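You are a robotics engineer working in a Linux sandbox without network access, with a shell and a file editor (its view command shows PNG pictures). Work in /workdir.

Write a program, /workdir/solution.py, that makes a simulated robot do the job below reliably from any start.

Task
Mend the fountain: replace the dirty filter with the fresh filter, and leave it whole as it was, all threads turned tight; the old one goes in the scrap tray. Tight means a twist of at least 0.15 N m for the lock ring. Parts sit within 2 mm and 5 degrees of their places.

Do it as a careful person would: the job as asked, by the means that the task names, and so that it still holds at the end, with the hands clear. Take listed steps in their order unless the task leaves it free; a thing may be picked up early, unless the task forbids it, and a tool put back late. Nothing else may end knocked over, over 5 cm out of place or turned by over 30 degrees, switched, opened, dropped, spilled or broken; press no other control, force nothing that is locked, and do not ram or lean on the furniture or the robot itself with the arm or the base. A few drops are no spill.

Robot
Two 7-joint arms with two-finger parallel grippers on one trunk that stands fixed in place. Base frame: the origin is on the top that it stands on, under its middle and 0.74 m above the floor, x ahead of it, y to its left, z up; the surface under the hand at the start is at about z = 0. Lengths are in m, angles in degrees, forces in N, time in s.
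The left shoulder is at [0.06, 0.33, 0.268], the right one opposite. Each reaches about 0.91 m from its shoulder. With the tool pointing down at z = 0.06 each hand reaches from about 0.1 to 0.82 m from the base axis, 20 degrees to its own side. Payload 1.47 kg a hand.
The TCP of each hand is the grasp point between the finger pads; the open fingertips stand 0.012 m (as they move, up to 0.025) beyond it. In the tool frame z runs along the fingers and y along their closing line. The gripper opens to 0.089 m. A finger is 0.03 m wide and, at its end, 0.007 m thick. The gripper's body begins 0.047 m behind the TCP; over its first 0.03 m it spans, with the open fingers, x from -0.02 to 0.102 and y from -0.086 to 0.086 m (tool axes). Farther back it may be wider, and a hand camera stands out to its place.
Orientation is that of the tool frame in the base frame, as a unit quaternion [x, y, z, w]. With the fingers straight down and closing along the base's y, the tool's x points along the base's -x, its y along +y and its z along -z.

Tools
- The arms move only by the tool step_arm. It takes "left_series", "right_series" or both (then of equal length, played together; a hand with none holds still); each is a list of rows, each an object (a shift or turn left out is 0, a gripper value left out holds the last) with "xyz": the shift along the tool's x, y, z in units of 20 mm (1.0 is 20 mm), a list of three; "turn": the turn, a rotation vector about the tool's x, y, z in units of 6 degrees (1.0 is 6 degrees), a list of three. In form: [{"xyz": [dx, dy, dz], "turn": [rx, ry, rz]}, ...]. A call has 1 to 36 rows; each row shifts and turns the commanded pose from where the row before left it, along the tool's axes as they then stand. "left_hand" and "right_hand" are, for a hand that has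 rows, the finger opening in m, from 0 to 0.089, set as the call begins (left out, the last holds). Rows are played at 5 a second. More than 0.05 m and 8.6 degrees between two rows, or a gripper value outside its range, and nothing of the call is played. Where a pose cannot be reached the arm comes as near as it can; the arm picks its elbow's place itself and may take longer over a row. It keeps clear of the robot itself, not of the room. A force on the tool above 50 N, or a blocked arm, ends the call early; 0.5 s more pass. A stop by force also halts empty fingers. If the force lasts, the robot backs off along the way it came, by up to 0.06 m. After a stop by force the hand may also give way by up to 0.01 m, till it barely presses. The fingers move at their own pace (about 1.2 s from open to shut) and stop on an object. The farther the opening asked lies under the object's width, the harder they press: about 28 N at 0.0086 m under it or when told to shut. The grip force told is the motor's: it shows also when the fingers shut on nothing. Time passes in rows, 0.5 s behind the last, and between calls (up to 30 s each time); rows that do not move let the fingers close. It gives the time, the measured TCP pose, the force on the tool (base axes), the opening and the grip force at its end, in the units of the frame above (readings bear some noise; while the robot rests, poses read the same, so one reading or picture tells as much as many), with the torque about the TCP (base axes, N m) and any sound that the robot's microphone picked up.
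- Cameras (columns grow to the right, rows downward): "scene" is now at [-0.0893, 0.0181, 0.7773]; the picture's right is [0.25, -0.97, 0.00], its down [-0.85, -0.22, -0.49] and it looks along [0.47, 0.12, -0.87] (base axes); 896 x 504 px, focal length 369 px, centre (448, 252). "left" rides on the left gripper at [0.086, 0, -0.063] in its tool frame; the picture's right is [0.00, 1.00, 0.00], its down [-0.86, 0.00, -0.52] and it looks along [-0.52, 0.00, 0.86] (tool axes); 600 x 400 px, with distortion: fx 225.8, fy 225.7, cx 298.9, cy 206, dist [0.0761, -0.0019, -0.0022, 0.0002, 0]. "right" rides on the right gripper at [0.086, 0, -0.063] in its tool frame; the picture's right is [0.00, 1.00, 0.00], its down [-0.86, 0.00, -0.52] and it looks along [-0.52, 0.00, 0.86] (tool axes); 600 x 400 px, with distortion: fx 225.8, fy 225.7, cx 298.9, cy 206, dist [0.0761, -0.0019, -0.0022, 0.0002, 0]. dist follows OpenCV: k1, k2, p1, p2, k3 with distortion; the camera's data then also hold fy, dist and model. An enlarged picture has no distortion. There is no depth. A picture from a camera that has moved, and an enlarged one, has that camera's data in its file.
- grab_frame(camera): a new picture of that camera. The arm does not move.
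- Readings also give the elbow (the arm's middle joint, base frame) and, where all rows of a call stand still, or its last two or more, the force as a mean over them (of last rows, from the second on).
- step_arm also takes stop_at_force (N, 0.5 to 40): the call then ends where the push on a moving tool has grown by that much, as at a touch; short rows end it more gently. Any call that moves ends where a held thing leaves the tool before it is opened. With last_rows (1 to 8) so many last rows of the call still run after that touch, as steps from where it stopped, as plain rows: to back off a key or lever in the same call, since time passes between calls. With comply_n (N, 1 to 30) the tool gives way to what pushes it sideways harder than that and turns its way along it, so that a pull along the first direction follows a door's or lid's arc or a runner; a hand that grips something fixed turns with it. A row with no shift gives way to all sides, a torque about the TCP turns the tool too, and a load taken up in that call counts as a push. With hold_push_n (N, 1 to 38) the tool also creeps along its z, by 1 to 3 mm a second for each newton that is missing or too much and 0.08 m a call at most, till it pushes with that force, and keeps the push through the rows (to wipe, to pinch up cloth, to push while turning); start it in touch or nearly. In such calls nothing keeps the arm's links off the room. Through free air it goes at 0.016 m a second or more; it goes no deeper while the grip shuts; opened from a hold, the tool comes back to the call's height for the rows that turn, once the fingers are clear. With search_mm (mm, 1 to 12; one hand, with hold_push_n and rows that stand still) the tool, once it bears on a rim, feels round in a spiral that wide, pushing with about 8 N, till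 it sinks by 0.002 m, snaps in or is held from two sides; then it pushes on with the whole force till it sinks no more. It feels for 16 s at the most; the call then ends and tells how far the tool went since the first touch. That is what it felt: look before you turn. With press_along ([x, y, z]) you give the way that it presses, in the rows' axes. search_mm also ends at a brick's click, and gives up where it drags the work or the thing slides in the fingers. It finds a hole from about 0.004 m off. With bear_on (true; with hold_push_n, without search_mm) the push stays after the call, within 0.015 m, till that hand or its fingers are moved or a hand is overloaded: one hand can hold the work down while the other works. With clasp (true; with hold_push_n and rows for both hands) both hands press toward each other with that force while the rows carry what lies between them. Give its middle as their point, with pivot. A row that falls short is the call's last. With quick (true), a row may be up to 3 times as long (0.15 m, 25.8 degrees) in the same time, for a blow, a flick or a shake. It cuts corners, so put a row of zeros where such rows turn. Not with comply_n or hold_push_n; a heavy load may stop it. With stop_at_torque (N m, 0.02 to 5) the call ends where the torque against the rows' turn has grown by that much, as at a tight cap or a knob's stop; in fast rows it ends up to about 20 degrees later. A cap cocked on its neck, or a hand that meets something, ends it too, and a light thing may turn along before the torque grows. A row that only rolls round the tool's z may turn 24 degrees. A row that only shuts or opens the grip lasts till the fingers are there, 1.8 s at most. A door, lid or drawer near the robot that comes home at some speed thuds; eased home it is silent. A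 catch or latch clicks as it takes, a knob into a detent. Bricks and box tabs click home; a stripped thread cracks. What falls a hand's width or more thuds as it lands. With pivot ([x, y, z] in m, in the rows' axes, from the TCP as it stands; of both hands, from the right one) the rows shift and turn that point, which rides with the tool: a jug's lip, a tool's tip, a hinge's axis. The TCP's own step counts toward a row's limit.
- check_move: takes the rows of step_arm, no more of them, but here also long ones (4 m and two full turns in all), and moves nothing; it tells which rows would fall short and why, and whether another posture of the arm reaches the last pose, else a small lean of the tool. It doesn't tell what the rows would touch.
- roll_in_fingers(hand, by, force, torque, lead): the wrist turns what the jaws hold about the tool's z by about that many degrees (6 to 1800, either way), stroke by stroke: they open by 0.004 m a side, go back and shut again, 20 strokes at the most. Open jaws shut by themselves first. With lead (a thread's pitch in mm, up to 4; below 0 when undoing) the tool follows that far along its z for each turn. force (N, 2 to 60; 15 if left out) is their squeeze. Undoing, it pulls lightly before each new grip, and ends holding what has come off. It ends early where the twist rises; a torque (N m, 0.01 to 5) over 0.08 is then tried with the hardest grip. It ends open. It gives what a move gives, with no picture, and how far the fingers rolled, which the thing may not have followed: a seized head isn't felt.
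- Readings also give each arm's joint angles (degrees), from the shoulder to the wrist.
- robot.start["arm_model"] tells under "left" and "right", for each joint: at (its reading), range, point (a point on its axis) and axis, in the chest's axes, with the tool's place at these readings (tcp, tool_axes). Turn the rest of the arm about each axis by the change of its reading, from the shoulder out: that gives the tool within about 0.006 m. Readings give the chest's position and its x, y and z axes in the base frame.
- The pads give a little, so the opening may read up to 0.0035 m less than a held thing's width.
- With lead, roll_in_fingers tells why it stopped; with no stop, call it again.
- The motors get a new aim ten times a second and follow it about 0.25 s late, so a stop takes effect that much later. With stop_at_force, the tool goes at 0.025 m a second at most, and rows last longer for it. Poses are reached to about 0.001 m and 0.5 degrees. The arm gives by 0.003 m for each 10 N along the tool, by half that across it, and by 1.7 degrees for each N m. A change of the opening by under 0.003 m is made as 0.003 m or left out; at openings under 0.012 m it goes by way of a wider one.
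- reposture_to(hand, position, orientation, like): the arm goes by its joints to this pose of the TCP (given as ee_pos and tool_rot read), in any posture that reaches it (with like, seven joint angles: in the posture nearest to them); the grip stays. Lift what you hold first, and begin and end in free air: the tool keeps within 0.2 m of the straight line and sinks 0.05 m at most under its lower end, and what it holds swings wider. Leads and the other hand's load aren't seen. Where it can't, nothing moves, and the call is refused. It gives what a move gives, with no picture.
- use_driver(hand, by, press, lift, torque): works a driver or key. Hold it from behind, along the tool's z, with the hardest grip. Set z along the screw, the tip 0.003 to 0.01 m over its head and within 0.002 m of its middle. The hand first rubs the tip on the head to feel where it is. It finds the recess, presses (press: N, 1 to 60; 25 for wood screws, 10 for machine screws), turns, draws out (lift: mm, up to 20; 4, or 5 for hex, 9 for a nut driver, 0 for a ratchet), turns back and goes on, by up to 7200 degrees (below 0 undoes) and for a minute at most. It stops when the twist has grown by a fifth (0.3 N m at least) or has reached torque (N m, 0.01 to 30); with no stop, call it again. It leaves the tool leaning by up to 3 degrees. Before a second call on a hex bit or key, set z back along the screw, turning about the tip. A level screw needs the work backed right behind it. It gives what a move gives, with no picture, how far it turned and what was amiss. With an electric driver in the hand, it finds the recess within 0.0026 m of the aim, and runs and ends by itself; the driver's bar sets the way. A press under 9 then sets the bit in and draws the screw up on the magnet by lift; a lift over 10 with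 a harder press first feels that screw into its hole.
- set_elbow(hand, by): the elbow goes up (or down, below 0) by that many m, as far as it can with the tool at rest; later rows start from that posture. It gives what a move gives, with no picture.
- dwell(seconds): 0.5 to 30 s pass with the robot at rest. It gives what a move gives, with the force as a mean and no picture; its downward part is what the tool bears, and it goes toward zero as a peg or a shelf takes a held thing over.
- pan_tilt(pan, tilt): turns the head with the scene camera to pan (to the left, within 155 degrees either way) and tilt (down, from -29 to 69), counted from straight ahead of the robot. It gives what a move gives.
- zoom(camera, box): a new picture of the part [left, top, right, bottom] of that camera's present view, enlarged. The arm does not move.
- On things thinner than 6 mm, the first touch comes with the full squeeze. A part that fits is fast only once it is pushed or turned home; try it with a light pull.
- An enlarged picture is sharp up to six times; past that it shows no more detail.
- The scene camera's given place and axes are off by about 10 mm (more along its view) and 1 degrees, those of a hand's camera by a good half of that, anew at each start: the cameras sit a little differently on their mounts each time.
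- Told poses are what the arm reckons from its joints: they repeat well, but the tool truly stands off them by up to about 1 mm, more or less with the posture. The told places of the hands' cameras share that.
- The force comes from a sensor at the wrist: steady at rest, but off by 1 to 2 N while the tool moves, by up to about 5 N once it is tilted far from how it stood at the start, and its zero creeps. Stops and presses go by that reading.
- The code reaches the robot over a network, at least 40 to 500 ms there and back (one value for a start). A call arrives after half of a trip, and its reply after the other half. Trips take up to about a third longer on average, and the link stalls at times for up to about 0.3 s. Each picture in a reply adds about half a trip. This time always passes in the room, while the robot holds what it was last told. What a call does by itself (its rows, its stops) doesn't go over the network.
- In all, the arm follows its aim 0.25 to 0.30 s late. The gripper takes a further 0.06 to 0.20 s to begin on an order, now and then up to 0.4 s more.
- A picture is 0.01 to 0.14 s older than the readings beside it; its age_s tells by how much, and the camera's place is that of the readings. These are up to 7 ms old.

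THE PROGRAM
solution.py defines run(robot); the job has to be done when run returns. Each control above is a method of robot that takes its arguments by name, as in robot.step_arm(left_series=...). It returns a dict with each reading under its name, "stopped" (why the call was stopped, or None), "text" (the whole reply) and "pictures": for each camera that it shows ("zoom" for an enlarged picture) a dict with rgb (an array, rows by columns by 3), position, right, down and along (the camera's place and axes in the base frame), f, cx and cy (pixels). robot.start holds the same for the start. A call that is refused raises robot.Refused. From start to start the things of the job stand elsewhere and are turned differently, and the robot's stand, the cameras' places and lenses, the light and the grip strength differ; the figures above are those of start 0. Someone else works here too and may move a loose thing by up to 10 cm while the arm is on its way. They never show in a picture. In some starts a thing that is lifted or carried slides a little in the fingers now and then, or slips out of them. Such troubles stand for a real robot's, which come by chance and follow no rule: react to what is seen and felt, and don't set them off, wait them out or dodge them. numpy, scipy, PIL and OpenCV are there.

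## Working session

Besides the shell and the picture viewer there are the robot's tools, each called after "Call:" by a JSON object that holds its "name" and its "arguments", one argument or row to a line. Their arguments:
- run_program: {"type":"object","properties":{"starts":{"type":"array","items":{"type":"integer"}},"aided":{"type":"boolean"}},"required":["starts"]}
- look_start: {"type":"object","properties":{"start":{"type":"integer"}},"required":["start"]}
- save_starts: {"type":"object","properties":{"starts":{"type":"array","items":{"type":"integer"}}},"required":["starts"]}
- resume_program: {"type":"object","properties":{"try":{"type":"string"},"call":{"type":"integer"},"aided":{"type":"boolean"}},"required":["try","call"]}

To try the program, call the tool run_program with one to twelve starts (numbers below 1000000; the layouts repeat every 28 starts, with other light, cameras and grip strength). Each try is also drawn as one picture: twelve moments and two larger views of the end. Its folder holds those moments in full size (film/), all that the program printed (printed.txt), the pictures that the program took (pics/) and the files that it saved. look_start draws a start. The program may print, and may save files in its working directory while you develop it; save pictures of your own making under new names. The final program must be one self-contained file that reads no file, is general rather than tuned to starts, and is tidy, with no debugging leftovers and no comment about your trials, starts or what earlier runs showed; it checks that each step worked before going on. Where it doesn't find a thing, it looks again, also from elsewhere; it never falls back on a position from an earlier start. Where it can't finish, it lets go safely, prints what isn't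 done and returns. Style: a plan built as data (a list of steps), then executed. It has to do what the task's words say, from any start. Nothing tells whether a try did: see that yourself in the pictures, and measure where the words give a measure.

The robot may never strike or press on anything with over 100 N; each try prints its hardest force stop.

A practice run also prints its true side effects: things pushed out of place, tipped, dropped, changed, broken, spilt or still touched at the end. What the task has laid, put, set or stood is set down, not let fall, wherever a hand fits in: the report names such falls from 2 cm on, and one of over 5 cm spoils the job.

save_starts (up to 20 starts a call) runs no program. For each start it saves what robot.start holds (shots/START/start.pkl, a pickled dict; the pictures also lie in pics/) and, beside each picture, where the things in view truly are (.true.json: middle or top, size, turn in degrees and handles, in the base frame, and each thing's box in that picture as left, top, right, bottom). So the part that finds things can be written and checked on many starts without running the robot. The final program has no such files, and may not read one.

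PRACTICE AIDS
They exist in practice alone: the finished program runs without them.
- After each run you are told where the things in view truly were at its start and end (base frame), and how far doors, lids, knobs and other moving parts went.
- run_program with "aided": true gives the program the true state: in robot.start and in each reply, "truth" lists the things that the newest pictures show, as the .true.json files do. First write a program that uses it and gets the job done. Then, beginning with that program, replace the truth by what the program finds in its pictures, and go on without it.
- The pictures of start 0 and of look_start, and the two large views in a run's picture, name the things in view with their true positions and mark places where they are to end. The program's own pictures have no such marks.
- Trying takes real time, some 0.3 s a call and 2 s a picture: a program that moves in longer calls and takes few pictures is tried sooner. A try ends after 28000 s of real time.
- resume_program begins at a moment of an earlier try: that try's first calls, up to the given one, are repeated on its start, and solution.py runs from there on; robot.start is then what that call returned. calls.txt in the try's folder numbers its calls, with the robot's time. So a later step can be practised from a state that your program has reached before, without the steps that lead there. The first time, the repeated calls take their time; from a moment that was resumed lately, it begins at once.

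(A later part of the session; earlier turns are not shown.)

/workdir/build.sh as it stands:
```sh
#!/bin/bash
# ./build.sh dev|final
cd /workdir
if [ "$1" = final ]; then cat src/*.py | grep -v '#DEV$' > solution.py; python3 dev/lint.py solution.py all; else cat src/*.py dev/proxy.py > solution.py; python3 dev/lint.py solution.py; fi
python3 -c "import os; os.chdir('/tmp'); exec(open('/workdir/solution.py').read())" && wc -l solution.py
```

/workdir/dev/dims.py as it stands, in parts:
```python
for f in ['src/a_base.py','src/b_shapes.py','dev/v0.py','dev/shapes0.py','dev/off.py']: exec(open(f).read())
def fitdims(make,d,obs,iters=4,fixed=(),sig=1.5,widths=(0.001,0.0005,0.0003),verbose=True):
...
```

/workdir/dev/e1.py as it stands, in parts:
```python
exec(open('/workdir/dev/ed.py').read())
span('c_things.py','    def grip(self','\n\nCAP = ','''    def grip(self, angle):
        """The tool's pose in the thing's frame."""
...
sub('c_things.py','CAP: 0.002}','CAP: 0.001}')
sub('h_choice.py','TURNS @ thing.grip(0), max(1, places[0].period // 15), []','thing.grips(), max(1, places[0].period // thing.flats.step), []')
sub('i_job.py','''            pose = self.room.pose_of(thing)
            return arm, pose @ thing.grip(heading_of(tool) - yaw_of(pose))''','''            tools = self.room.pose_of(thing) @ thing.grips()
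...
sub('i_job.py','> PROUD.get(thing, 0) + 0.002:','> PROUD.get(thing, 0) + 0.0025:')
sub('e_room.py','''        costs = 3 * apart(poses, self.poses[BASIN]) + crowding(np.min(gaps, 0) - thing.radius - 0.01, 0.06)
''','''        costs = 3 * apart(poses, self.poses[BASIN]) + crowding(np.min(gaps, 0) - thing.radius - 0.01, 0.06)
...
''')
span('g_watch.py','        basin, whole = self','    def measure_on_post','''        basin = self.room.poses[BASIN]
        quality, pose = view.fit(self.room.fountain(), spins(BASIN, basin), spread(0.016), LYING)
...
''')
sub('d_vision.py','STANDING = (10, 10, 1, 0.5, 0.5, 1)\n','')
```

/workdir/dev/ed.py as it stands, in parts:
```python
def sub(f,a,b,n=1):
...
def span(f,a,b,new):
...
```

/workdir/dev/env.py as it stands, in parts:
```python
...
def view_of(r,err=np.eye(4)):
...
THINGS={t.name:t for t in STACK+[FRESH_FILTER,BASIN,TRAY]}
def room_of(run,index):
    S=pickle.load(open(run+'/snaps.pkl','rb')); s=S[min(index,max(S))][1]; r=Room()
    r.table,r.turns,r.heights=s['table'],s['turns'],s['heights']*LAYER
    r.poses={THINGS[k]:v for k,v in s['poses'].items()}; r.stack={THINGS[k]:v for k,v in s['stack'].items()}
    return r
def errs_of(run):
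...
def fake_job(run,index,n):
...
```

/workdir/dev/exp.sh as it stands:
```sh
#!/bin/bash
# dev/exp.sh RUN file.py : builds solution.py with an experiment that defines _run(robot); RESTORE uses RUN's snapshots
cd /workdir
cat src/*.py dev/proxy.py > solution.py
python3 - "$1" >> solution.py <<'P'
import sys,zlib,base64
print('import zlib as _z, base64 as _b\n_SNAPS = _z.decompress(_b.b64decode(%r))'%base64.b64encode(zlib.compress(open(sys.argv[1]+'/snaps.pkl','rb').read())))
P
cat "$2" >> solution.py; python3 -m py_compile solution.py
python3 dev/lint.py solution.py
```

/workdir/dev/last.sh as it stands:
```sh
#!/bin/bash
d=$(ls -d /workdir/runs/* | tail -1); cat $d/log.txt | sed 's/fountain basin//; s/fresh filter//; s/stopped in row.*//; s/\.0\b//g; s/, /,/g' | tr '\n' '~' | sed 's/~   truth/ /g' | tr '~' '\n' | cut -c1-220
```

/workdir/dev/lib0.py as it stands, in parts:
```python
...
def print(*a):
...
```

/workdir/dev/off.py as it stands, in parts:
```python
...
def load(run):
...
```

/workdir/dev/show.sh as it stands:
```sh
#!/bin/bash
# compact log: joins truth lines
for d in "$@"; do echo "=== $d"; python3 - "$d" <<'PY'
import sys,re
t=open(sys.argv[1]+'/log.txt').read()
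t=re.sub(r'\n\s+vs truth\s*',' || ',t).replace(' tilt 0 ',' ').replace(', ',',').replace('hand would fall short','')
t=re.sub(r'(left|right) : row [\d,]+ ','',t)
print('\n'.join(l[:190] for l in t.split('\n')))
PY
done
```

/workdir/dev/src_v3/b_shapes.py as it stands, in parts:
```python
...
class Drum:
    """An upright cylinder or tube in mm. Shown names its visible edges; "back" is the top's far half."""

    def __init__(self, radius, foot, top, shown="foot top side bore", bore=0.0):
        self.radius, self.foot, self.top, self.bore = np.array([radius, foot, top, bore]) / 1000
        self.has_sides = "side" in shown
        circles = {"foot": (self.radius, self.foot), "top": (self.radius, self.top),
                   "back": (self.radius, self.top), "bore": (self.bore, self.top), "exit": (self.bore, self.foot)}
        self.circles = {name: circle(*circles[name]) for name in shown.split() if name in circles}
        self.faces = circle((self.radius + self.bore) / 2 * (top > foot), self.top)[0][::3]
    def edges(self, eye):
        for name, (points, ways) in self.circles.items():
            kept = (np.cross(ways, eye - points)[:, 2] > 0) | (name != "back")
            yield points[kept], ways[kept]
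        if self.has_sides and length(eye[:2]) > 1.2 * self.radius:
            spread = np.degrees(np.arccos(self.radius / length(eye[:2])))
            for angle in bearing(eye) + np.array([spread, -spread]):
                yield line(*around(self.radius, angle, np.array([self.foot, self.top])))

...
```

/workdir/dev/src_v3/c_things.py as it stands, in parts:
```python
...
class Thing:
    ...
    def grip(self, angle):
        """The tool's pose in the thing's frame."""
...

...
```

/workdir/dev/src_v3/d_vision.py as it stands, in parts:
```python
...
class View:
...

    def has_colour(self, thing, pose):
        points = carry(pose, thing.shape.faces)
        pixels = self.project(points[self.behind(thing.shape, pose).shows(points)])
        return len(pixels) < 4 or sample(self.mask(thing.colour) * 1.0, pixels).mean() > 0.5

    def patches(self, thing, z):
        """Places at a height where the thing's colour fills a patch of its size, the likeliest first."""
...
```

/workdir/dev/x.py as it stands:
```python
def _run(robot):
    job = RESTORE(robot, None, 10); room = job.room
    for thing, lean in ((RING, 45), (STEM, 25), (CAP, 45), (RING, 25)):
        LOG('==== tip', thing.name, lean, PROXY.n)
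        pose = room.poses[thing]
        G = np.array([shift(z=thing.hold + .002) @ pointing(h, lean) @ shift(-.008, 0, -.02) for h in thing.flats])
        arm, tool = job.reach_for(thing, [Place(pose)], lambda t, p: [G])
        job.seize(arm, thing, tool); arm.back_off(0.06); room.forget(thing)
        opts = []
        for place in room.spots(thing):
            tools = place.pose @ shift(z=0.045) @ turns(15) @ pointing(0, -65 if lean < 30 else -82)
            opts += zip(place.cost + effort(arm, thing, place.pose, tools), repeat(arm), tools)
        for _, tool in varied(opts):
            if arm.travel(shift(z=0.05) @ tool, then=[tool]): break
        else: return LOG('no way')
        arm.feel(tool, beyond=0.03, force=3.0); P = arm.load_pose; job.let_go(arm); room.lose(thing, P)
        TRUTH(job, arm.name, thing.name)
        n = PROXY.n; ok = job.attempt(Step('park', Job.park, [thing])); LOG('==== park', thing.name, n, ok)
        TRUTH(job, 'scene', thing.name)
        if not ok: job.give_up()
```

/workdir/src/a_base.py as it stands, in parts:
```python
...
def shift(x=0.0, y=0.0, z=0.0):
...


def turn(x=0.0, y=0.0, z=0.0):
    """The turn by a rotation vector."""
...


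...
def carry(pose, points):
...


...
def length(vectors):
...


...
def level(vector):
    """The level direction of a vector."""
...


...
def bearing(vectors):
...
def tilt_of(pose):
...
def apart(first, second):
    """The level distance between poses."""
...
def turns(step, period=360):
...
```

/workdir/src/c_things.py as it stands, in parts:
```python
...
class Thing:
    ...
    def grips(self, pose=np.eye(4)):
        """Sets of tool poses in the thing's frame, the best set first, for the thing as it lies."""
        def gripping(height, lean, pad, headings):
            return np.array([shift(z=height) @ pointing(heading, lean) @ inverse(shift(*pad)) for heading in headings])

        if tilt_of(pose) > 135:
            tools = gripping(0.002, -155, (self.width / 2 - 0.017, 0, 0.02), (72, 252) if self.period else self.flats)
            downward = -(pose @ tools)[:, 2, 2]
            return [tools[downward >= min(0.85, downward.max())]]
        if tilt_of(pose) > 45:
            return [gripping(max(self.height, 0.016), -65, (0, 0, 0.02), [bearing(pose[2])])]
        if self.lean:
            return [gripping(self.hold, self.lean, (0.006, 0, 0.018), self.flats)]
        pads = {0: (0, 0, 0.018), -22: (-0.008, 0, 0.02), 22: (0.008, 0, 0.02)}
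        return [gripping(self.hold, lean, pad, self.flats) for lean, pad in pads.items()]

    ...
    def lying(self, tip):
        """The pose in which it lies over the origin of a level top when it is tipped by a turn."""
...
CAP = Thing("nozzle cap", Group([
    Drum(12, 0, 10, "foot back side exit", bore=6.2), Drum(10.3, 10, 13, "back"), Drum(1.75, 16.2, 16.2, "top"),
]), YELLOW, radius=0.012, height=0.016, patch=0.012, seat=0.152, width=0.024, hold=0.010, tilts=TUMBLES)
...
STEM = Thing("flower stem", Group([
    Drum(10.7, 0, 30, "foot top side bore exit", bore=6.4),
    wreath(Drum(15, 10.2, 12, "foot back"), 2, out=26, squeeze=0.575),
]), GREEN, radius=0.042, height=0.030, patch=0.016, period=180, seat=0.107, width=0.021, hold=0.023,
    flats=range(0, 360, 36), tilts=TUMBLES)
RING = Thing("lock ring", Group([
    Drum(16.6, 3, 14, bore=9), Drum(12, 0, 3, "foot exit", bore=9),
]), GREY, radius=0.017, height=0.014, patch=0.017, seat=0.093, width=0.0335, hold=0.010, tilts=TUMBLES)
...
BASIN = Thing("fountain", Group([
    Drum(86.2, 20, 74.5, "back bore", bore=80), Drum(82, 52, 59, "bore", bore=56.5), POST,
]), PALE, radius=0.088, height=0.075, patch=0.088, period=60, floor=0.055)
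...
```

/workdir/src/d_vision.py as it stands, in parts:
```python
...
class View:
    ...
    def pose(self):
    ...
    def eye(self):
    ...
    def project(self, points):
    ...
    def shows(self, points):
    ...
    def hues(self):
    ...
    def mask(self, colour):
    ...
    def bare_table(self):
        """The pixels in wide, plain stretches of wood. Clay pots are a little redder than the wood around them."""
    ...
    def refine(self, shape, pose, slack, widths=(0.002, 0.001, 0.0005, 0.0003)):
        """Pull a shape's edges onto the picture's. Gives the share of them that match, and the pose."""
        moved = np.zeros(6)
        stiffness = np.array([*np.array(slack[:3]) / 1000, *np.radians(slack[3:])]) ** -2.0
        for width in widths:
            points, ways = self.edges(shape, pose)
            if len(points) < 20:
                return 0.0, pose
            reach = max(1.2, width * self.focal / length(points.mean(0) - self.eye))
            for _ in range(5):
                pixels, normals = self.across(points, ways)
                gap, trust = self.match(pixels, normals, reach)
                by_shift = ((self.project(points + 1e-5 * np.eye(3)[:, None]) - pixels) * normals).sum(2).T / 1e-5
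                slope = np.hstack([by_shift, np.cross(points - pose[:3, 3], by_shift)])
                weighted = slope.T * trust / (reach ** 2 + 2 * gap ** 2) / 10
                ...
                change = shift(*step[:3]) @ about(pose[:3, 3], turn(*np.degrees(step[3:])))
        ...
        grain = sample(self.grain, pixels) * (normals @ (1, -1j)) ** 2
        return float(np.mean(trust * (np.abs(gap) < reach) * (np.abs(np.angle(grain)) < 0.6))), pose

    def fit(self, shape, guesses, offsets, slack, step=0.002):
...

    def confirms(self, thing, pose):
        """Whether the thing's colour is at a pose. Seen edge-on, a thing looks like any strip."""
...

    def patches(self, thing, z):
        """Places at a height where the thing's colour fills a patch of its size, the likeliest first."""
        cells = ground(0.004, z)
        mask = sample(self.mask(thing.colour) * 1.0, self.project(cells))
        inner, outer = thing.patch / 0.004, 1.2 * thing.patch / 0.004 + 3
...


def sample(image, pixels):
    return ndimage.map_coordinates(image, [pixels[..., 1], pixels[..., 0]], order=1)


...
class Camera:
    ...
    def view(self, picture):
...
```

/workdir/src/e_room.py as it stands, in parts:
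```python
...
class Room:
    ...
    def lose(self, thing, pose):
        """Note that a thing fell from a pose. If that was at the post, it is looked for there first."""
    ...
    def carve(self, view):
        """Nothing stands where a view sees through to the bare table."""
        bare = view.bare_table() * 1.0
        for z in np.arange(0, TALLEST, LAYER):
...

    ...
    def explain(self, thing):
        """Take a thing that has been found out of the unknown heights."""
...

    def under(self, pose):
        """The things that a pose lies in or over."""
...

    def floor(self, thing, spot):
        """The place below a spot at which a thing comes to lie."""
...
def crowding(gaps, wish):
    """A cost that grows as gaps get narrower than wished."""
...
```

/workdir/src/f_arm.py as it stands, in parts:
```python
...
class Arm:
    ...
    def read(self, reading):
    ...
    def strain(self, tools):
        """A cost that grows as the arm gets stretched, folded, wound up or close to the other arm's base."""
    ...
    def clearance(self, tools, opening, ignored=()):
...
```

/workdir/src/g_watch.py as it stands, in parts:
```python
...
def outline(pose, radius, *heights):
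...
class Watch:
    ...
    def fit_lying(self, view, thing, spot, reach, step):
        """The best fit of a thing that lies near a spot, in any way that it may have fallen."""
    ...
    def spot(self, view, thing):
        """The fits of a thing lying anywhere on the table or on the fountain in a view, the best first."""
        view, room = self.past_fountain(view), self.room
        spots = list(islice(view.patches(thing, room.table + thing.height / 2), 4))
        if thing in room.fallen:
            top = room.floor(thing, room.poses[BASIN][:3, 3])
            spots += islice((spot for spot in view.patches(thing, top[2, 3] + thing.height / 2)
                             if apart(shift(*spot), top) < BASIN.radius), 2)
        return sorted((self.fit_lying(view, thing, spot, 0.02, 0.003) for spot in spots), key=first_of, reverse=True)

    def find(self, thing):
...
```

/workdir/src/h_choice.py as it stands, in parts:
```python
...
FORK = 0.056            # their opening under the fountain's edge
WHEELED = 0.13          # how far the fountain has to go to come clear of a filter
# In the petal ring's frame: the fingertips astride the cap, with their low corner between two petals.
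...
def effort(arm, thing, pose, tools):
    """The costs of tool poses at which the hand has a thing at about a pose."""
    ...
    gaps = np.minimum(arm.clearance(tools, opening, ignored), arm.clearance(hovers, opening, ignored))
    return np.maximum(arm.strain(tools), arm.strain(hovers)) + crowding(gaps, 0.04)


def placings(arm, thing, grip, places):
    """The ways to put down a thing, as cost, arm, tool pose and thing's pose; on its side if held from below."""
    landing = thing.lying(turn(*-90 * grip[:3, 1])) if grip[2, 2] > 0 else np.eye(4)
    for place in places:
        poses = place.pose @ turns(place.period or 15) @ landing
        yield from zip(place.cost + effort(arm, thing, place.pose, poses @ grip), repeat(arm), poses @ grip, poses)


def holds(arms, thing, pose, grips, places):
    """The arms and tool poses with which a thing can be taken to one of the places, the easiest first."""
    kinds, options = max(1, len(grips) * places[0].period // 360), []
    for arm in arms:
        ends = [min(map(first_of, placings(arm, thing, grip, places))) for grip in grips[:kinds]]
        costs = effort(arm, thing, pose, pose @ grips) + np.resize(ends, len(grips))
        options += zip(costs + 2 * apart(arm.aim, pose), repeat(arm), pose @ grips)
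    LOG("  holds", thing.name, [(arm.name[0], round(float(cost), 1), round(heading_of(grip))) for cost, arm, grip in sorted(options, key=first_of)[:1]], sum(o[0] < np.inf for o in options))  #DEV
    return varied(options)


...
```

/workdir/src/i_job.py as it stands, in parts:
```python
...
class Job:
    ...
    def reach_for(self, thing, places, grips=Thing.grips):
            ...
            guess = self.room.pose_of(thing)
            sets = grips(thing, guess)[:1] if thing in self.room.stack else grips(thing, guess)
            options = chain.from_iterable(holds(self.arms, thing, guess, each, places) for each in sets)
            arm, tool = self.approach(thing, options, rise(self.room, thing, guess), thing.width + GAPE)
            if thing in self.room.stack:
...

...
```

View /workdir/dev/m.jpg

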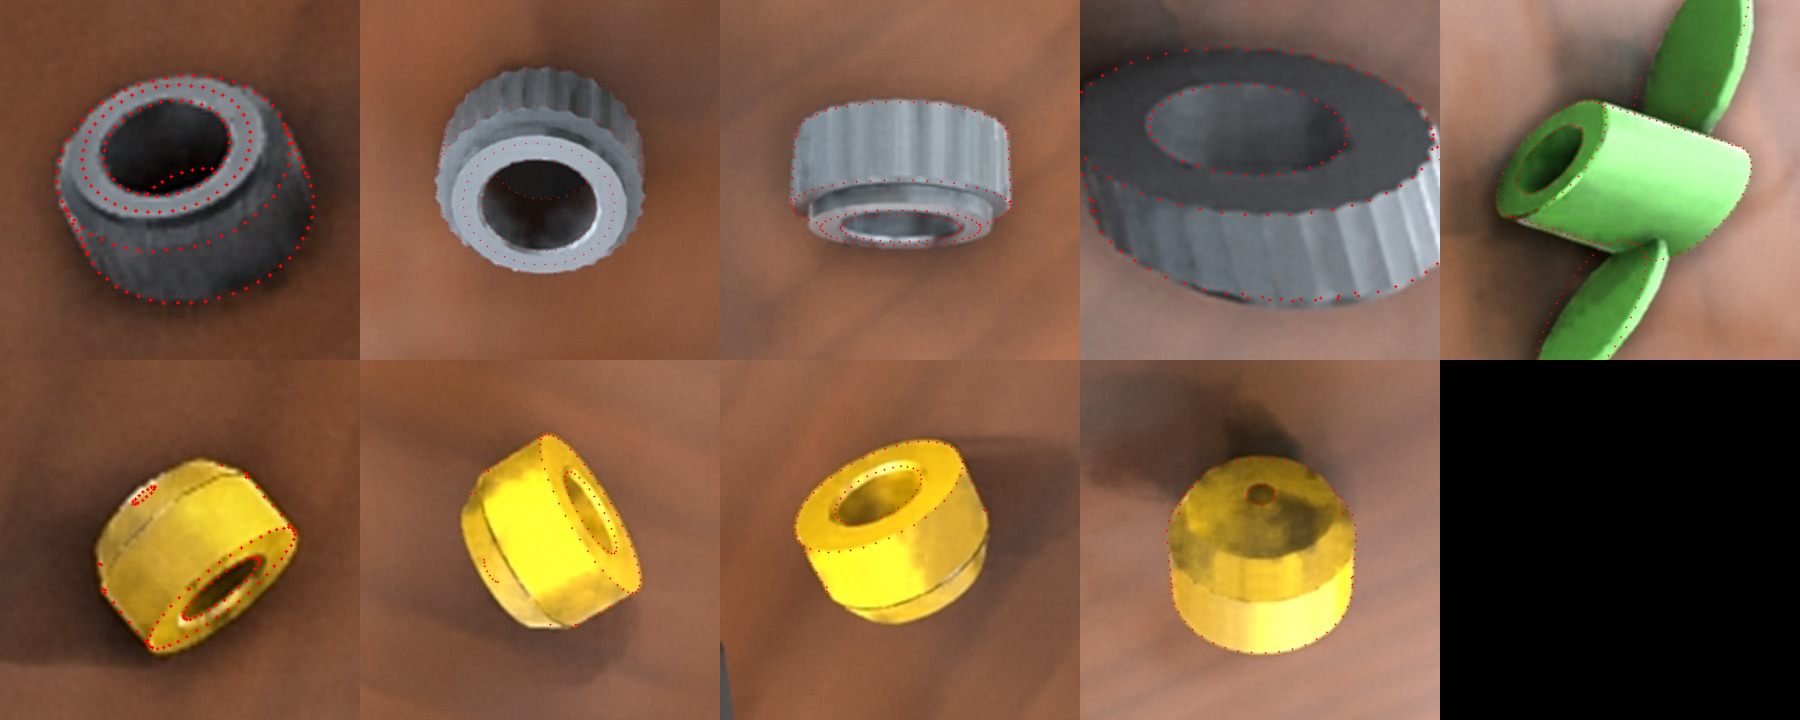

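```bash
cd /workdir && python3 - <<'P'
import sys; sys.path.insert(0,'dev')
from ed import *
sub('c_things.py','Drum(12, 0, 3, "foot exit", bore=9)','Drum(14, 0, 3, "foot exit", bore=9)')
sub('b_shapes.py','''            kept = (np.cross(ways, eye - points)[:, 2] > 0) | (name != "back")''','''            kept = (np.cross(ways, eye - points)[:, 2] * (eye[2] - self.top) > 0) | (name != "back")''')
sub('b_shapes.py','''"back" is the top's far half."""''','''"back" is the top's outline."""''')
span('d_vision.py','    def confirms','    def patches','''    def has_colour(self, thing, pose):
        points = carry(pose, thing.shape.faces)
        pixels = self.project(points[self.shows(points)])
        return len(pixels) < 4 or sample(self.mask(thing.colour) * 1.0, pixels).mean() > 0.5

''')
sub('g_watch.py','confirms','has_colour',2)
sub('d_vision.py','''        return float(np.mean(trust * (np.abs(gap) < reach) * (np.abs(np.angle(grain)) < 0.6))), pose
''','''        matches = trust * (np.abs(gap) < reach) * (np.abs(np.angle(grain)) < 0.6)
        by_direction = np.linalg.eigvals(np.linalg.pinv(normals.T @ normals) @ (normals.T * matches) @ normals).real
        return float(min(matches.mean(), 1.5 * by_direction.min())), pose
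''')
sub('c_things.py','''            return [gripping(max(self.height, 0.016), -65, (0, 0, 0.02), [bearing(pose[2])])]
''','''            height, heading = max(self.height, 0.016), bearing(pose[2])
            return [gripping(height, -65, (0, 0, 0.02), [heading]),
                    gripping(height, -90, (0, 0, 0.02), [heading]) @ turns(180)]
''')
span('h_choice.py','def placings','def holds','''def placings(arm, thing, grip, places):
    """The ways to put down a thing, as cost, arm, tool pose and thing's pose.

    Unless it is held from above, it is laid on its side in such a way that it can be taken again."""
    on_side = grip[2, 2] > -0.2
    landing = thing.lying(turn(*90 * level(np.cross(grip[:3, 2], (0, 0, -1))))) if on_side else np.eye(4)
    for place in places:
        poses = place.pose @ turns(place.period or 15) @ landing
        costs = place.cost + effort(arm, thing, place.pose, poses @ grip)
        if on_side:
            costs += effort(arm, thing, place.pose, poses @ thing.grips(landing)[0])
        yield from zip(costs, repeat(arm), poses @ grip, poses)


''')
sub('g_watch.py','''        spots = list(islice(view.patches(thing, room.table + thing.height / 2), 4))
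        if thing in room.fallen:
            top = room.floor(thing, room.poses[BASIN][:3, 3])
            spots += islice((spot for spot in view.patches(thing, top[2, 3] + thing.height / 2)
                             if apart(shift(*spot), top) < BASIN.radius), 2)
        return sorted((self.fit_lying(view, thing, spot, 0.02, 0.003) for spot in spots), key=first_of, reverse=True)
''','''        spots = view.patches(thing, room.table + thing.height / 2)
        if thing in room.fallen:
            high = view.patches(thing, room.floor(thing, room.poses[BASIN][:3, 3])[2, 3] + thing.height / 2)
            spots = chain(islice(filter(room.is_bare, spots), 3),
                          (spot for spot in high if BASIN in room.under(shift(*spot))))
        fits = [self.fit_lying(view, thing, spot, 0.02, 0.003) for spot in islice(spots, 5)]
        return sorted(fits, key=first_of, reverse=True)
''')
sub('e_room.py','''    def under(self, pose):''','''    def is_bare(self, spot):
        return self.heights[length(self.cells[..., :2] - spot[:2]) < 0.035].min() == 0

    def under(self, pose):''')
P
python3 - <<'P'
exec(open('/workdir/dev/env.py').read())
for th in (CAP,STEM):
  for tilt in (90,180):
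      P=th.lying(turn(x=tilt))
      for G in th.grips(P):
        for g in G[:2]:
          land=th.lying(turn(*90 * level(np.cross(g[:3, 2], (0, 0, -1))))) if g[2,2]>-.2 else np.eye(4); L=land@g
          print(th.name,tilt,len(G),'pick lean',round(180-tilt_of(P@g)),'| land lean',round(180-tilt_of(L)),round(tilt_of(land)),(carry(L,[(-.015,0,.025),(-.052,0,-.073)])[:,2]*1000).round(1))
base='runs/035_start15'; job,_=fake_job(base,10,195); room=job.room; E=errs_of(base)
for run,th,ns in (('runs/041_start15',RING,(35,39,60,103)),('runs/041_start15',STEM,(166,)),('runs/039_start15',CAP,(7,24,28,31,35)),('runs/038_start15',RING,(38,))):
    R={r['n']:r for r in load(run)}; room.lose(th,shift(1,1))
    for n in ns:
        r=R[n]; v=view_of(r,E[r['cam']]); t=r['T'][th.name]; print(th.name,t['tilt'],end=''); job.watch.fit_lying(v,th,np.array(t['centre']),.016,.002)
LOG=lambda *a:0
R=load('runs/041_start15')
for th,lo,hi in ((RING,61,104),(STEM,137,166)):
  for r in R:
    if lo<=r['n']<hi and r['name']=='grab_frame':
        v=view_of(r,E[r['cam']]); v.camera.arm=None; t=r['T'].get(th.name)
        print(r['n'],r['cam'],t and t['centre'][:2],[(round(q,2),P[:2,3].round(2).tolist()) for q,P in job.watch.spot(v,th)[:3]])
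P
```

```text
nozzle cap 90 1 pick lean 25 | land lean 65 0 [0.3 8.2]
nozzle cap 90 2 pick lean 0 | land lean 0 90 [  7. 105.]
nozzle cap 90 2 pick lean 0 | land lean 0 90 [  7. 105.]
nozzle cap 180 24 pick lean 25 | land lean 65 90 [0.8 8.7]
nozzle cap 180 24 pick lean 25 | land lean 65 90 [0.8 8.7]
flower stem 90 1 pick lean 25 | land lean 65 0 [14.3 22.2]
flower stem 90 2 pick lean 0 | land lean 0 90 [  5.7 103.7]
flower stem 90 2 pick lean 0 | land lean 0 90 [  5.7 103.7]
flower stem 180 2 pick lean 25 | land lean 65 90 [ 7.6 15.5]
flower stem 180 2 pick lean 25 | land lean 65 90 [ 7.6 15.5]
lock ring 180    tumbles [(0.56, 0), (0.54, 83), (0.73, 179), (0.75, 180)]
lock ring 180    tumbles [(0.41, 0), (0.3, 87), (0.4, 158), (0.78, 180)]
lock ring 90    tumbles [(0.25, 0), (0.64, 88), (0.21, 150), (0.24, 174)]
lock ring 90    tumbles [(0.18, 0), (0.64, 90), (0.34, 161), (0.24, 176)]
flower stem 90    tumbles [(0.18, 0), (0.65, 91), (0.33, 165), (0.34, 174)]
nozzle cap 0    tumbles [(0.92, 0), (0.62, 92), (0.67, 143), (0.68, 176)]
nozzle cap 90    tumbles [(0.5, 0), (0.49, 85), (0.55, 155), (0.36, 176)]
nozzle cap 90    tumbles [(0.32, 0), (0.63, 89), (0.41, 157), (0.31, 175)]
nozzle cap 90    tumbles [(0.5, 0), (0.73, 90), (0.37, 155), (0.41, 176)]
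nozzle cap 90    tumbles [(0.44, 0), (0.86, 89), (0.57, 160), (0.57, 172)]
lock ring 0    tumbles [(0.74, 0), (0.26, 88), (0.46, 161), (0.45, 172)]
61 left [0.388, 0.014] [(0.66, [0.38, 0.01]), (0.33, [0.32, 0.19]), (0.23, [0.35, 0.11])]
64 right [0.388, 0.014] [(0.49, [0.6, -0.19]), (0.41, [0.59, -0.29]), (0.25, [0.13, -0.38])]
75 scene [0.388, 0.014] [(0.41, [0.7, 0.13]), (0.2, [0.27, -0.5]), (0.17, [0.14, -0.33])]
79 left [0.388, 0.014] [(0.36, [0.52, 0.26]), (0.29, [0.13, 0.29]), (0.27, [0.13, 0.39])]
85 left [0.388, 0.014] [(0.5, [0.68, 0.02]), (0.47, [0.39, 0.01]), (0.33, [0.14, -0.26])]
91 left [0.388, 0.014] [(0.59, [0.64, 0.21]), (0.26, [0.13, 0.37]), (0.21, [0.13, -0.37])]
96 left [0.388, 0.014] [(0.56, [0.01, 0.26]), (0.43, [0.72, 0.19]), (0.21, [0.13, 0.37])]
102 left [0.388, 0.014] [(0.54, [0.39, 0.01]), (0.31, [0.44, -0.09]), (0.28, [0.14, 0.38])]
137 right [0.389, -0.335] [(0.62, [0.38, -0.35]), (0.4, [0.43, -0.59])]
146 scene [0.389, -0.335] [(0.55, [0.38, -0.34]), (0.0, [0.26, -0.57])]
151 left [0.389, -0.335] []
157 left [0.389, -0.335] []
162 left [0.389, -0.335] [(0.5, [0.38, -0.35])]
165 left [0.389, -0.335] [(0.58, [0.38, -0.35])]
```

```bash
cd /workdir && sed -i 's/spot\[:2\]) < 0.035\].min() == 0/spot[:2]) < 0.02].min() == 0/' src/e_room.py && python3 - <<'P'
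s=open('dev/x.py').read()
s=s.replace("((RING, 45), (STEM, 25), (CAP, 45), (RING, 25))","((RING, 45), (STEM, 25), (CAP, 31))")
open('dev/x.py','w').write(s)
P
sed -i 's/^print(.\\n.\.join(l\[:190\] for l in t.split(.\\n.)))/print("\\n".join(l[:190] for l in t.split("\\n") if "tumbles" not in l))/' dev/show.sh; tail -4 dev/show.sh; dev/exp.sh runs/035_start15 dev/x.py
```

```text
t=re.sub(r'(left|right) : row [\d,]+ ','',t)
print("\n".join(l[:190] for l in t.split("\n") if "tumbles" not in l))
PY
done
```

Call:
{"name": "resume_program", "arguments": {
  "try": "035_start15",
  "call": 195,
  "aided": true
}}

```text
start 15: the program ran to its end; ended at 1279 s after 404 calls; force stops 0; side effects: none; picture: runs/042_start15/film.png
truly, at the start (base frame, m): fountain basin middle [0.276, 0.12, 0.077], turned -128.0 degrees; drinking dish middle [0.276, 0.12, 0.078], turned -128.0 degrees; fresh filter middle [0.287, -0.188, 0.008], turned -94.0 degrees; flower stem middle [0.276, 0.12, 0.119], turned -128.0 degrees; petal ring middle [0.276, 0.12, 0.141], turned -128.0 degrees; lock ring middle [0.276, 0.12, 0.097], turned -128.0 degrees; nozzle cap middle [0.276, 0.12, 0.157], turned -128.0 degrees; scrap top [0.327, 0.368, 0.001], turned -99.0 degrees; fountain leaflet middle [0.551, 0.028, 0.13], turned -103.0 degrees; scrap tray middle [0.327, 0.368, 0.008], turned -99.0 degrees; clay flowerpot middle [0.44, 0.604, 0.05], turned -99.0 degrees
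truly, at the end (base frame, m): fountain basin middle [0.276, 0.12, 0.077], turned -128.0 degrees; drinking dish middle [0.181, 0.58, 0.008], turned -45.0 degrees; fresh filter middle [0.287, -0.188, 0.008], turned -94.0 degrees; flower stem middle [0.4, -0.332, 0.007], turned -56.0 degrees; petal ring middle [0.18, -0.05, 0.004], turned -75.0 degrees; nozzle cap middle [0.39, 0.011, 0.005], turned 72.0 degrees; dirty filter middle [0.276, 0.12, 0.06], turned -128.0 degrees; fountain leaflet middle [0.551, 0.028, 0.13], turned -103.0 degrees; steel cat dish middle [0.536, -0.332, 0.018], turned -99.0 degrees; scrap tray middle [0.327, 0.368, 0.008], turned -99.0 degrees; steel cat dish middle [0.258, -0.431, 0.018], turned -99.0 degrees
park: the lock ring is not seen where it was put
park: the lock ring is not seen where it was put
park: the lock ring is not seen where it was put
park: the lock ring is not seen where it was put
park: the lock ring is not seen where it was put
park: no hand can get at the flower stem
park: no hand can get at the flower stem
park: no hand can get at the flower stem
park: no hand can get at the flower stem
park: no hand can get at the flower stem
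park: the nozzle cap is not seen where it was put
```

```bash
cd /workdir && dev/show.sh runs/042_start15 | cut -c1-140
```

```text
=== runs/042_start15
==== tip lock ring 45 0
  holds lock ring [('l',4.0,75)] 2
  measure lock ring 0.74 0 || [0.4,0.5,1.4]  [6]
  seized 0.0327 [0.4,-0.3,-0.1] [0.5,-0.5,0.6]
   truth
  search lock ring scene 0.72
  measure lock ring 0.79 179 || (old) [-20.1,-40.8,-43.0]  tilt 127 [33]
  holds lock ring [('l',6.0,180)] 7
  check left [0.5657,0.5645,0.028] 180 6 (row 4: the arm is stretched; short by 0.032 m and 8.0 degrees; another posture of the arm reaches 
  measure lock ring 0.72 180 || (old) [-11.9,-36.9,-42.4]  tilt 127 [38]
  seized 0.0331 [0.1,0.0,0.7] [0.2,-0.3,0.4]
  load left lock ring 0.59 0.59 [0.1,-0.0,0.2] [0.2,0.2,-0.1] || [-0.3,-0.8,1.1]  tilt 90 [51]
  set down True [-0.1,-0.5,0.4] [0.5365,0.484,0.0144]
  measure lock ring 0.71 88 || [-0.3,-0.4,1.3]  tilt 90 [56]
  holds lock ring [('l',4.7,-122)] 1
  measure lock ring 0.66 88 || [-0.1,0.4,0.7]  tilt 90 [65]
  seized 0.0338 [-0.8,-0.4,0.1] [0.0,-0.1,0.5]
  load left lock ring 0.72 0.7 [0.2,-0.0,0.3] [-0.0,-0.1,-0.0] || [-0.3,0.8,0.9]  tilt 2 [80]
  set down True [0.9,-0.1,0.1] [0.57,0.31,-0.0022]
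  measure lock ring 0.0 0 || [-2.0,0.0,0.8]  [85]
TROUBLE [85] the lock ring is not seen where it was put pop
  search lock ring scene 0.77
  measure lock ring 0.85 0 || [-3.7,-0.1,0.8]  [97]
  holds lock ring [('l',4.8,-75)] 4
  measure lock ring 0.8 0 || [0.1,-0.1,1.1]  [101]
  seized 0.0338 [0.0,-0.1,0.7] [0.5,-0.5,0.4]
  load left lock ring 0.74 0.7 [0.0,-0.4,0.1] [-0.1,-0.1,0.0] || [0.2,0.8,0.9]  [109]
  set down True [-0.2,0.4,-0.2] [0.51,0.34,-0.0022]
  measure lock ring 0.0 0 || [0.0,0.0,0.8]  [114]
TROUBLE [114] the lock ring is not seen where it was put pop
  search lock ring scene 0.69
  measure lock ring 0.88 0 || [-3.5,-0.7,0.9]  [123]
  holds lock ring [('l',3.1,165)] 14
  measure lock ring 0.0 0 || [-3.5,-0.7,0.8]  [127]
  search lock ring left 0.18
  search lock ring left 0.0
  search lock ring scene 0.71
  measure lock ring 0.88 0 || [-3.6,-0.8,0.8]  [133]
  holds lock ring [('l',3.1,165)] 14
  measure lock ring 0.72 0 || [0.2,0.0,1.0]  [137]
  seized 0.0338 [0.0,-0.2,0.1] [0.9,-0.5,1.0]
  load left lock ring 0.79 0.8 [-0.0,0.1,0.0] [0.0,0.0,0.0] || [-0.2,0.4,1.4]  [142]
  set down True [0.1,-0.3,-0.2] [0.51,0.34,-0.0022]
  measure lock ring 0.39 173 || [-0.5,-0.1,2.7]  [147]
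TROUBLE [147] the lock ring is not seen where it was put pop
  search lock ring scene 0.73
  measure lock ring 0.89 0 || [-3.6,-1.0,0.8]  [156]
  holds lock ring [('l',3.2,165)] 14
  measure lock ring 0.0 0 || [-3.6,-1.0,0.8]  [160]
  search lock ring left 0.18
  search lock ring left 0.0
  search lock ring scene 0.72
  measure lock ring 0.89 0 || [-3.6,-1.0,0.8]  [166]
  holds lock ring [('l',3.2,165)] 14
  measure lock ring 0.0 0 || [-3.6,-1.0,0.8]  [170]
  search lock ring left 0.87
  measure lock ring 0.0 0 || [-0.2,0.1,0.8]  [172]
  search lock ring left 0.2
  search lock ring scene 0.71
  measure lock ring 0.88 0 || [-3.6,-1.0,0.8]  [177]
  holds lock ring [('l',3.2,165)] 14
  measure lock ring 0.0 0 || [-3.6,-1.0,0.8]  [181]
  search lock ring left 0.15
  search lock ring left 0.0
  search lock ring scene 0.69
  measure lock ring 0.89 0 || [-3.6,-1.0,0.8]  [187]
  holds lock ring [('l',3.2,165)] 14
  measure lock ring 0.7 0 || [-0.1,-0.2,1.0]  [191]
  seized 0.0338 [0.4,-0.9,0.4] [1.0,-0.3,0.5]
  load left lock ring 0.8 0.72 [-0.3,0.5,0.1] [0.2,-0.3,0.0] || [0.3,-0.0,0.4]  [197]
  set down True [0.7,-1.1,0.0] [0.51,0.34,-0.0022]
  measure lock ring 0.0 0 || [-1.0,1.0,0.8]  [202]
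TROUBLE [202] the lock ring is not seen where it was put pop
  search lock ring scene 0.7
  measure lock ring 0.91 0 || [-3.9,-0.8,0.9]  [211]
  holds lock ring [('l',3.2,165)] 14
  measure lock ring 0.0 0 || [-3.9,-0.8,0.8]  [215]
  search lock ring left 0.21
  search lock ring left 0.16
  search lock ring scene 0.73
  measure lock ring 0.88 0 || [-4.0,-0.8,0.8]  [221]
  holds lock ring [('l',3.2,165)] 14
  measure lock ring 0.7 0 || [-0.2,0.3,1.0]  [225]
  seized 0.0338 [0.0,0.1,1.2] [0.5,-0.3,0.5]
  load left lock ring 0.78 0.72 [-0.1,-0.1,-0.0] [-0.0,0.0,-0.0] || [0.7,0.1,1.3]  [232]
  set down True [0.3,-0.3,0.1] [0.51,0.34,-0.0022]
  measure lock ring 0.0 0 || [0.0,0.0,0.8]  [237]
TROUBLE [237] the lock ring is not seen where it was put pop
==== park lock ring 25 False
   truth lock ring [510.0,340.0,4.0] y134.0 t0;
==== tip flower stem 25 245
  holds flower stem [('r',0.7,-159)] 4
  measure flower stem 0.8 0 || [2.1,0.7,1.0] 0 [249]
  seized 0.0209 [0.2,-0.2,0.2] [0.1,0.4,-0.9]
  check right [0.51,0.43,0.0428] -120 8 (row 8: the arm is stretched; short by 0.018 m and 0.0 degrees; no clear posture reaches the last po
  check right [0.51,0.43,0.0428] -120 8 (row 8: the arm is stretched; short by 0.013 m and 0.0 degrees; no clear posture reaches the last po
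   truth flower stem [400.0,-332.0,7.0] y-56.0 t90;
  search flower stem scene 0.39
  measure flower stem 0.52 88 || [4.3,1.0,3.7] -3 tilt 90 [279]
  search flower stem left 0.55
  measure flower stem 0.0 0 || [2.4,-4.3,5.8] 56 tilt 90 [292]
  search flower stem left 0.52
  measure flower stem 0.62 90 || [2.8,-0.9,1.9] 2 tilt 90 [296]
  holds flower stem [('l',inf,-146)] 0
  holds flower stem [('l',inf,-146)] 0
TROUBLE [296] no hand can get at the flower stem pop
  holds flower stem [('l',inf,-146)] 0
  holds flower stem [('l',inf,-146)] 0
TROUBLE [298] no hand can get at the flower stem pop
  holds flower stem [('l',inf,-146)] 0
  holds flower stem [('l',inf,-146)] 0
TROUBLE [300] no hand can get at the flower stem pop
  holds flower stem [('l',inf,-146)] 0
  holds flower stem [('l',inf,-146)] 0
TROUBLE [302] no hand can get at the flower stem pop
  holds flower stem [('l',inf,-146)] 0
  holds flower stem [('l',inf,-146)] 0
TROUBLE [304] no hand can get at the flower stem pop
==== park flower stem 270 False
   truth flower stem [400.0,-332.0,7.0] y-56.0 t90;
==== tip nozzle cap 31 310
  holds nozzle cap [('l',3.4,45)] 25
  measure nozzle cap 0.95 0 || [0.1,0.1,1.3]  [314]
  seized 0.0239 [0.4,0.6,0.4] [1.1,-0.4,0.4]
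   truth nozzle cap [302.0,-4.0,5.0] y92.0 t180;
  search nozzle cap scene 0.9
  measure nozzle cap 0.97 179 || [2.2,0.2,1.1]  tilt 180 [345]
  holds nozzle cap [('l',7.0,120)] 10
  measure nozzle cap 0.78 180 || [1.0,0.6,1.2]  tilt 180 [349]
  seized 0.0236 [0.2,-0.7,1.2] [0.8,-0.1,0.4]
  load left nozzle cap 0.52 0.5 [0.0,0.0,0.0] [0.1,0.2,-0.0] || [0.0,-0.4,-0.2]  tilt 90 [362]
  set down True [0.4,-0.3,-0.8] [0.5361,0.483,0.0098]
  measure nozzle cap 0.51 87 || [-0.8,-0.7,3.5]  tilt 90 [367]
TROUBLE [367] the nozzle cap is not seen where it was put pop
  search nozzle cap scene 0.64
  measure nozzle cap 0.78 90 || [-6.2,-1.9,0.8]  tilt 90 [379]
  holds nozzle cap [('l',4.2,-119)] 1
  measure nozzle cap 0.95 89 || [-0.1,1.0,1.1]  tilt 90 [383]
  seized 0.0236 [-0.2,-0.0,0.4] [0.8,-0.1,0.1]
  load left nozzle cap 0.63 0.66 [0.6,-0.0,0.5] [-0.0,-0.2,-0.0] || [-0.8,-1.1,1.8]  tilt 1 [398]
  set down True [-0.4,0.2,0.4] [0.39,0.01,-0.0022]
  measure nozzle cap 0.85 0 || [0.4,-0.2,0.8]  [403]
==== park nozzle cap 332 True
   truth nozzle cap [390.0,11.0,5.0] y72.0 t0;
real 563 cpu 95 {'check_move': [48,24.5],'step_arm': [252,358.2],'zoom': [48,42.1],'set_elbow': [6,6.7],'grab_frame': [50,36.8]}
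```

```bash
cd /workdir && cat > dev/hue.py <<'P'
exec(open('/workdir/dev/env.py').read())
import re
from multiprocessing import Pool
def one(run):
    out=[]
    try: R={r['n']:r for r in load(run)}; E=errs_of(run if pickle.load(open(run+'/snaps.pkl','rb')) else 'runs/035_start15')
    except Exception as e: return out
    log=re.sub(r'\n\s+vs truth\s*',' || ',open(run+'/log.txt').read())
    for m in re.finditer(r'(measure|on post) (\w+ \w+) .*\[(\d+)\]\n',log):
        r=R.get(int(m[3])); th=THINGS[m[2]]
        if not r or th.name not in r['T'] or r['T'][th.name]['tilt']>3: continue
        t=r['T'][th.name]; v=view_of(r,E[r['cam']]); P=shift(*t['centre'])@turn(z=t['yaw'])@shift(z=-th.height/2)
        pts=carry(P,th.shape.faces); s=v.shows(pts)
        if s.mean()<.7: continue
        px=v.project(pts[s]); out.append((th.name,m[1],run[5:],r['n'],sample(v.mask(th.colour)*1.,px).mean(),*[np.median(sample(h,px)) for h in v.hues()]))
    return out
with Pool(4) as p: D=sum(p.map(one,sys.argv[1:]),[])
for k in sorted({d[:2] for d in D}):
    L=[d for d in D if d[:2]==k]; A=np.array([d[4:] for d in L]); print(k,len(A),'share',np.percentile(A[:,0],[0,5,50]),*[f"| {A[:,i].min():.2f} {A[:,i].max():.2f} in {THINGS[k[0]].colour[i-1]}" for i in(1,2,3)],L[A[:,0].argmin()][2:4])
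P
python3 dev/hue.py runs/021* runs/02[2-7]* runs/03[1-5]* runs/04[12]*
```

```text
('dirty filter', 'measure') 24 share [0.92 1.   1.  ] | 0.02 0.12 in (-0.08, 0.19) | 0.19 0.29 in (-0.04, 0.9) | 152.83 225.58 in (25, 235) ('035_start15', 211)
('dirty filter', 'on post') 30 share [0.9 0.9 1. ] | -0.00 0.13 in (-0.08, 0.19) | 0.18 0.28 in (-0.04, 0.9) | 100.62 152.22 in (25, 235) ('021_start24', 167)
('drinking dish', 'measure') 53 share [0.95 0.99 1.  ] | -0.05 0.05 in (-0.14, 0.12) | -0.04 0.04 in (-0.14, 0.14) | 170.22 258.42 in (105, 999) ('035_start32', 270)
('drinking dish', 'on post') 50 share [0.99 1.   1.  ] | -0.06 0.05 in (-0.14, 0.12) | -0.04 0.05 in (-0.14, 0.14) | 172.10 258.29 in (105, 999) ('035_start22', 181)
('flower stem', 'measure') 52 share [1. 1. 1.] | -0.62 -0.48 in (-2.0, -0.2) | 0.55 0.80 in (0.2, 3.0) | 123.94 227.79 in (25, 999) ('021_start0', 116)
('flower stem', 'on post') 49 share [0.59 0.65 0.9 ] | -0.63 -0.47 in (-2.0, -0.2) | 0.62 0.78 in (0.2, 3.0) | 93.94 182.87 in (25, 999) ('021_start9', 260)
('fresh filter', 'measure') 51 share [0.84 0.88 1.  ] | -0.05 0.05 in (-0.14, 0.12) | -0.04 0.04 in (-0.14, 0.14) | 188.04 258.74 in (105, 999) ('035_start32', 76)
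('fresh filter', 'on post') 25 share [0.99 1.   1.  ] | -0.05 0.05 in (-0.14, 0.12) | -0.05 0.05 in (-0.14, 0.14) | 165.99 220.72 in (105, 999) ('035_start38', 257)
('lock ring', 'measure') 77 share [0.19 0.23 0.93] | -0.13 0.01 in (-0.25, 0.1) | -0.12 -0.00 in (-0.3, 0.08) | 109.22 212.12 in (20, 190) ('042_start15', 237)
('lock ring', 'on post') 94 share [0.8  0.83 0.93] | -0.12 0.01 in (-0.25, 0.1) | -0.11 0.01 in (-0.3, 0.08) | 77.80 136.73 in (20, 190) ('021_start8', 253)
('nozzle cap', 'measure') 54 share [0.73 0.77 1.  ] | 0.00 0.21 in (-0.1, 0.5) | 0.93 1.51 in (0.8, 9.0) | 141.09 258.47 in (50, 999) ('021_start11', 299)
('nozzle cap', 'on post') 112 share [0.77 0.88 1.  ] | 0.14 0.25 in (-0.1, 0.5) | 0.90 1.42 in (0.8, 9.0) | 135.08 210.18 in (50, 999) ('021_start8', 306)
('petal ring', 'measure') 53 share [0.93 1.   1.  ] | 0.14 0.33 in (0.12, 0.8) | -0.19 -0.06 in (-0.6, -0.03) | 142.60 215.26 in (40, 999) ('021_start9', 94)
('petal ring', 'on post') 70 share [0.84 0.84 0.94] | 0.25 0.37 in (0.12, 0.8) | -0.18 -0.06 in (-0.6, -0.03) | 123.72 190.68 in (40, 999) ('035_start38', 96)
('scrap tray', 'measure') 24 share [0.58 0.66 0.74] | -0.06 0.03 in (-0.25, 0.1) | -0.12 -0.02 in (-0.3, 0.08) | 38.60 67.59 in (15, 125) ('035_start16', 207)
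```

```bash
cd /workdir && python3 - <<'P'
import sys; sys.path.insert(0,'dev')
from ed import *
sub('d_vision.py','''    def has_colour(self, thing, pose):
''','''    def has_colour(self, thing, pose):
        """Whether about the thing's hue is at a pose, at any brightness."""
''')
sub('d_vision.py',"sample(self.mask(thing.colour) * 1.0, pixels).mean() > 0.5","sample(self.mask(np.add(thing.colour[:2], (-0.04, 0.04))), pixels).mean() > 0.45")
sub('d_vision.py',"sample(self.mask(thing.colour) * 1.0, self.project(cells))","sample(self.mask(thing.colour), self.project(cells))")
sub('d_vision.py',"    return ndimage.map_coordinates(image, [pixels[..., 1], pixels[..., 0]], order=1)","    return ndimage.map_coordinates(image, [pixels[..., 1], pixels[..., 0]], np.result_type(image, float), order=1)")
sub('e_room.py',"view.bare_table() * 1.0","view.bare_table()")
sub('h_choice.py',"    return np.maximum(arm.strain(tools), arm.strain(hovers)) + crowding(gaps, 0.04)",
"""    tightness = np.minimum(crowding(gaps, 0.04), 2 * LAST_RESORT + crowding(gaps + 0.01, 0.01))
    return np.maximum(arm.strain(tools), arm.strain(hovers)) + tightness""")
sub('h_choice.py',"WHEELED = 0.13 ","LAST_RESORT = 6         # the cost of a way that is taken only where no better one is left\nWHEELED = 0.13 ")
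span('h_choice.py','def holds','    LOG("  holds"','''def holds(arms, thing, pose, grip_sets, places):
    """The arms and tool poses with which a thing can be taken to one of the places, the easiest first."""
    options = []
    for arm, grips in product(arms, grip_sets):
        kinds = max(1, len(grips) * places[0].period // 360)
        ends = [min(map(first_of, placings(arm, thing, grip, places))) for grip in grips[:kinds]]
        costs = effort(arm, thing, pose, pose @ grips) + np.resize(ends, len(grips)) + 2 * apart(arm.aim, pose)
        options += zip(costs + LAST_RESORT * (grips is not grip_sets[0]), repeat(arm), pose @ grips)
''')
sub('i_job.py','''            sets = grips(thing, guess)[:1] if thing in self.room.stack else grips(thing, guess)
            options = chain.from_iterable(holds(self.arms, thing, guess, each, places) for each in sets)
''','''            grip_sets = grips(thing, guess)[:1] if thing in self.room.stack else grips(thing, guess)
            options = holds(self.arms, thing, guess, grip_sets, places)
''')
P
python3 - <<'P'
exec(open('/workdir/dev/env.py').read())
base='runs/035_start15'; job,_=fake_job(base,10,195); room=job.room; E=errs_of(base)
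r={r['n']:r for r in load('runs/042_start15')}[296]; room.lose(STEM,shift(1,1)); v=view_of(r,E[r['cam']])
q,P=job.watch.fit_lying(v,STEM,np.array(r['T'][STEM.name]['centre']),.016,.002); room.poses[STEM]=P; room.explain(STEM)
holds(job.arms,STEM,P,STEM.grips(P),room.spots(STEM))
for G in STEM.grips(P):
  for arm in job.arms: print(arm.name,effort(arm,STEM,P,P@G),arm.strain(P@G),arm.clearance(P@G,.043,[STEM]),min(map(first_of,placings(arm,STEM,G[0],room.spots(STEM)))))
P
```

```text
    tumbles [(0.23, 0), (0.62, 90), (0.33, 153), (0.33, 168)]
  holds flower stem [('r', 23.5, 34)] 2
left [inf] [inf] [-0.03] 3.495365400940676
right [inf] [0.] [-0.03] 4.011707643956624
left [inf inf] [inf inf] [-0.01 -0.  ] 4.2126075993916015
right [14.07 13.8 ] [0.02 1.18] [-0.01 -0.  ] 3.1856353473194536
```

```bash
cd /workdir && ./build.sh dev && cp -r src dev/src_v4 && cat dev/last.sh
```

```text
1650 solution.py
#!/bin/bash
d=$(ls -d /workdir/runs/* | tail -1); cat $d/log.txt | sed 's/fountain basin//; s/fresh filter//; s/stopped in row.*//; s/\.0\b//g; s/, /,/g' | tr '\n' '~' | sed 's/~   truth/ /g' | tr '~' '\n' | cut -c1-220
```

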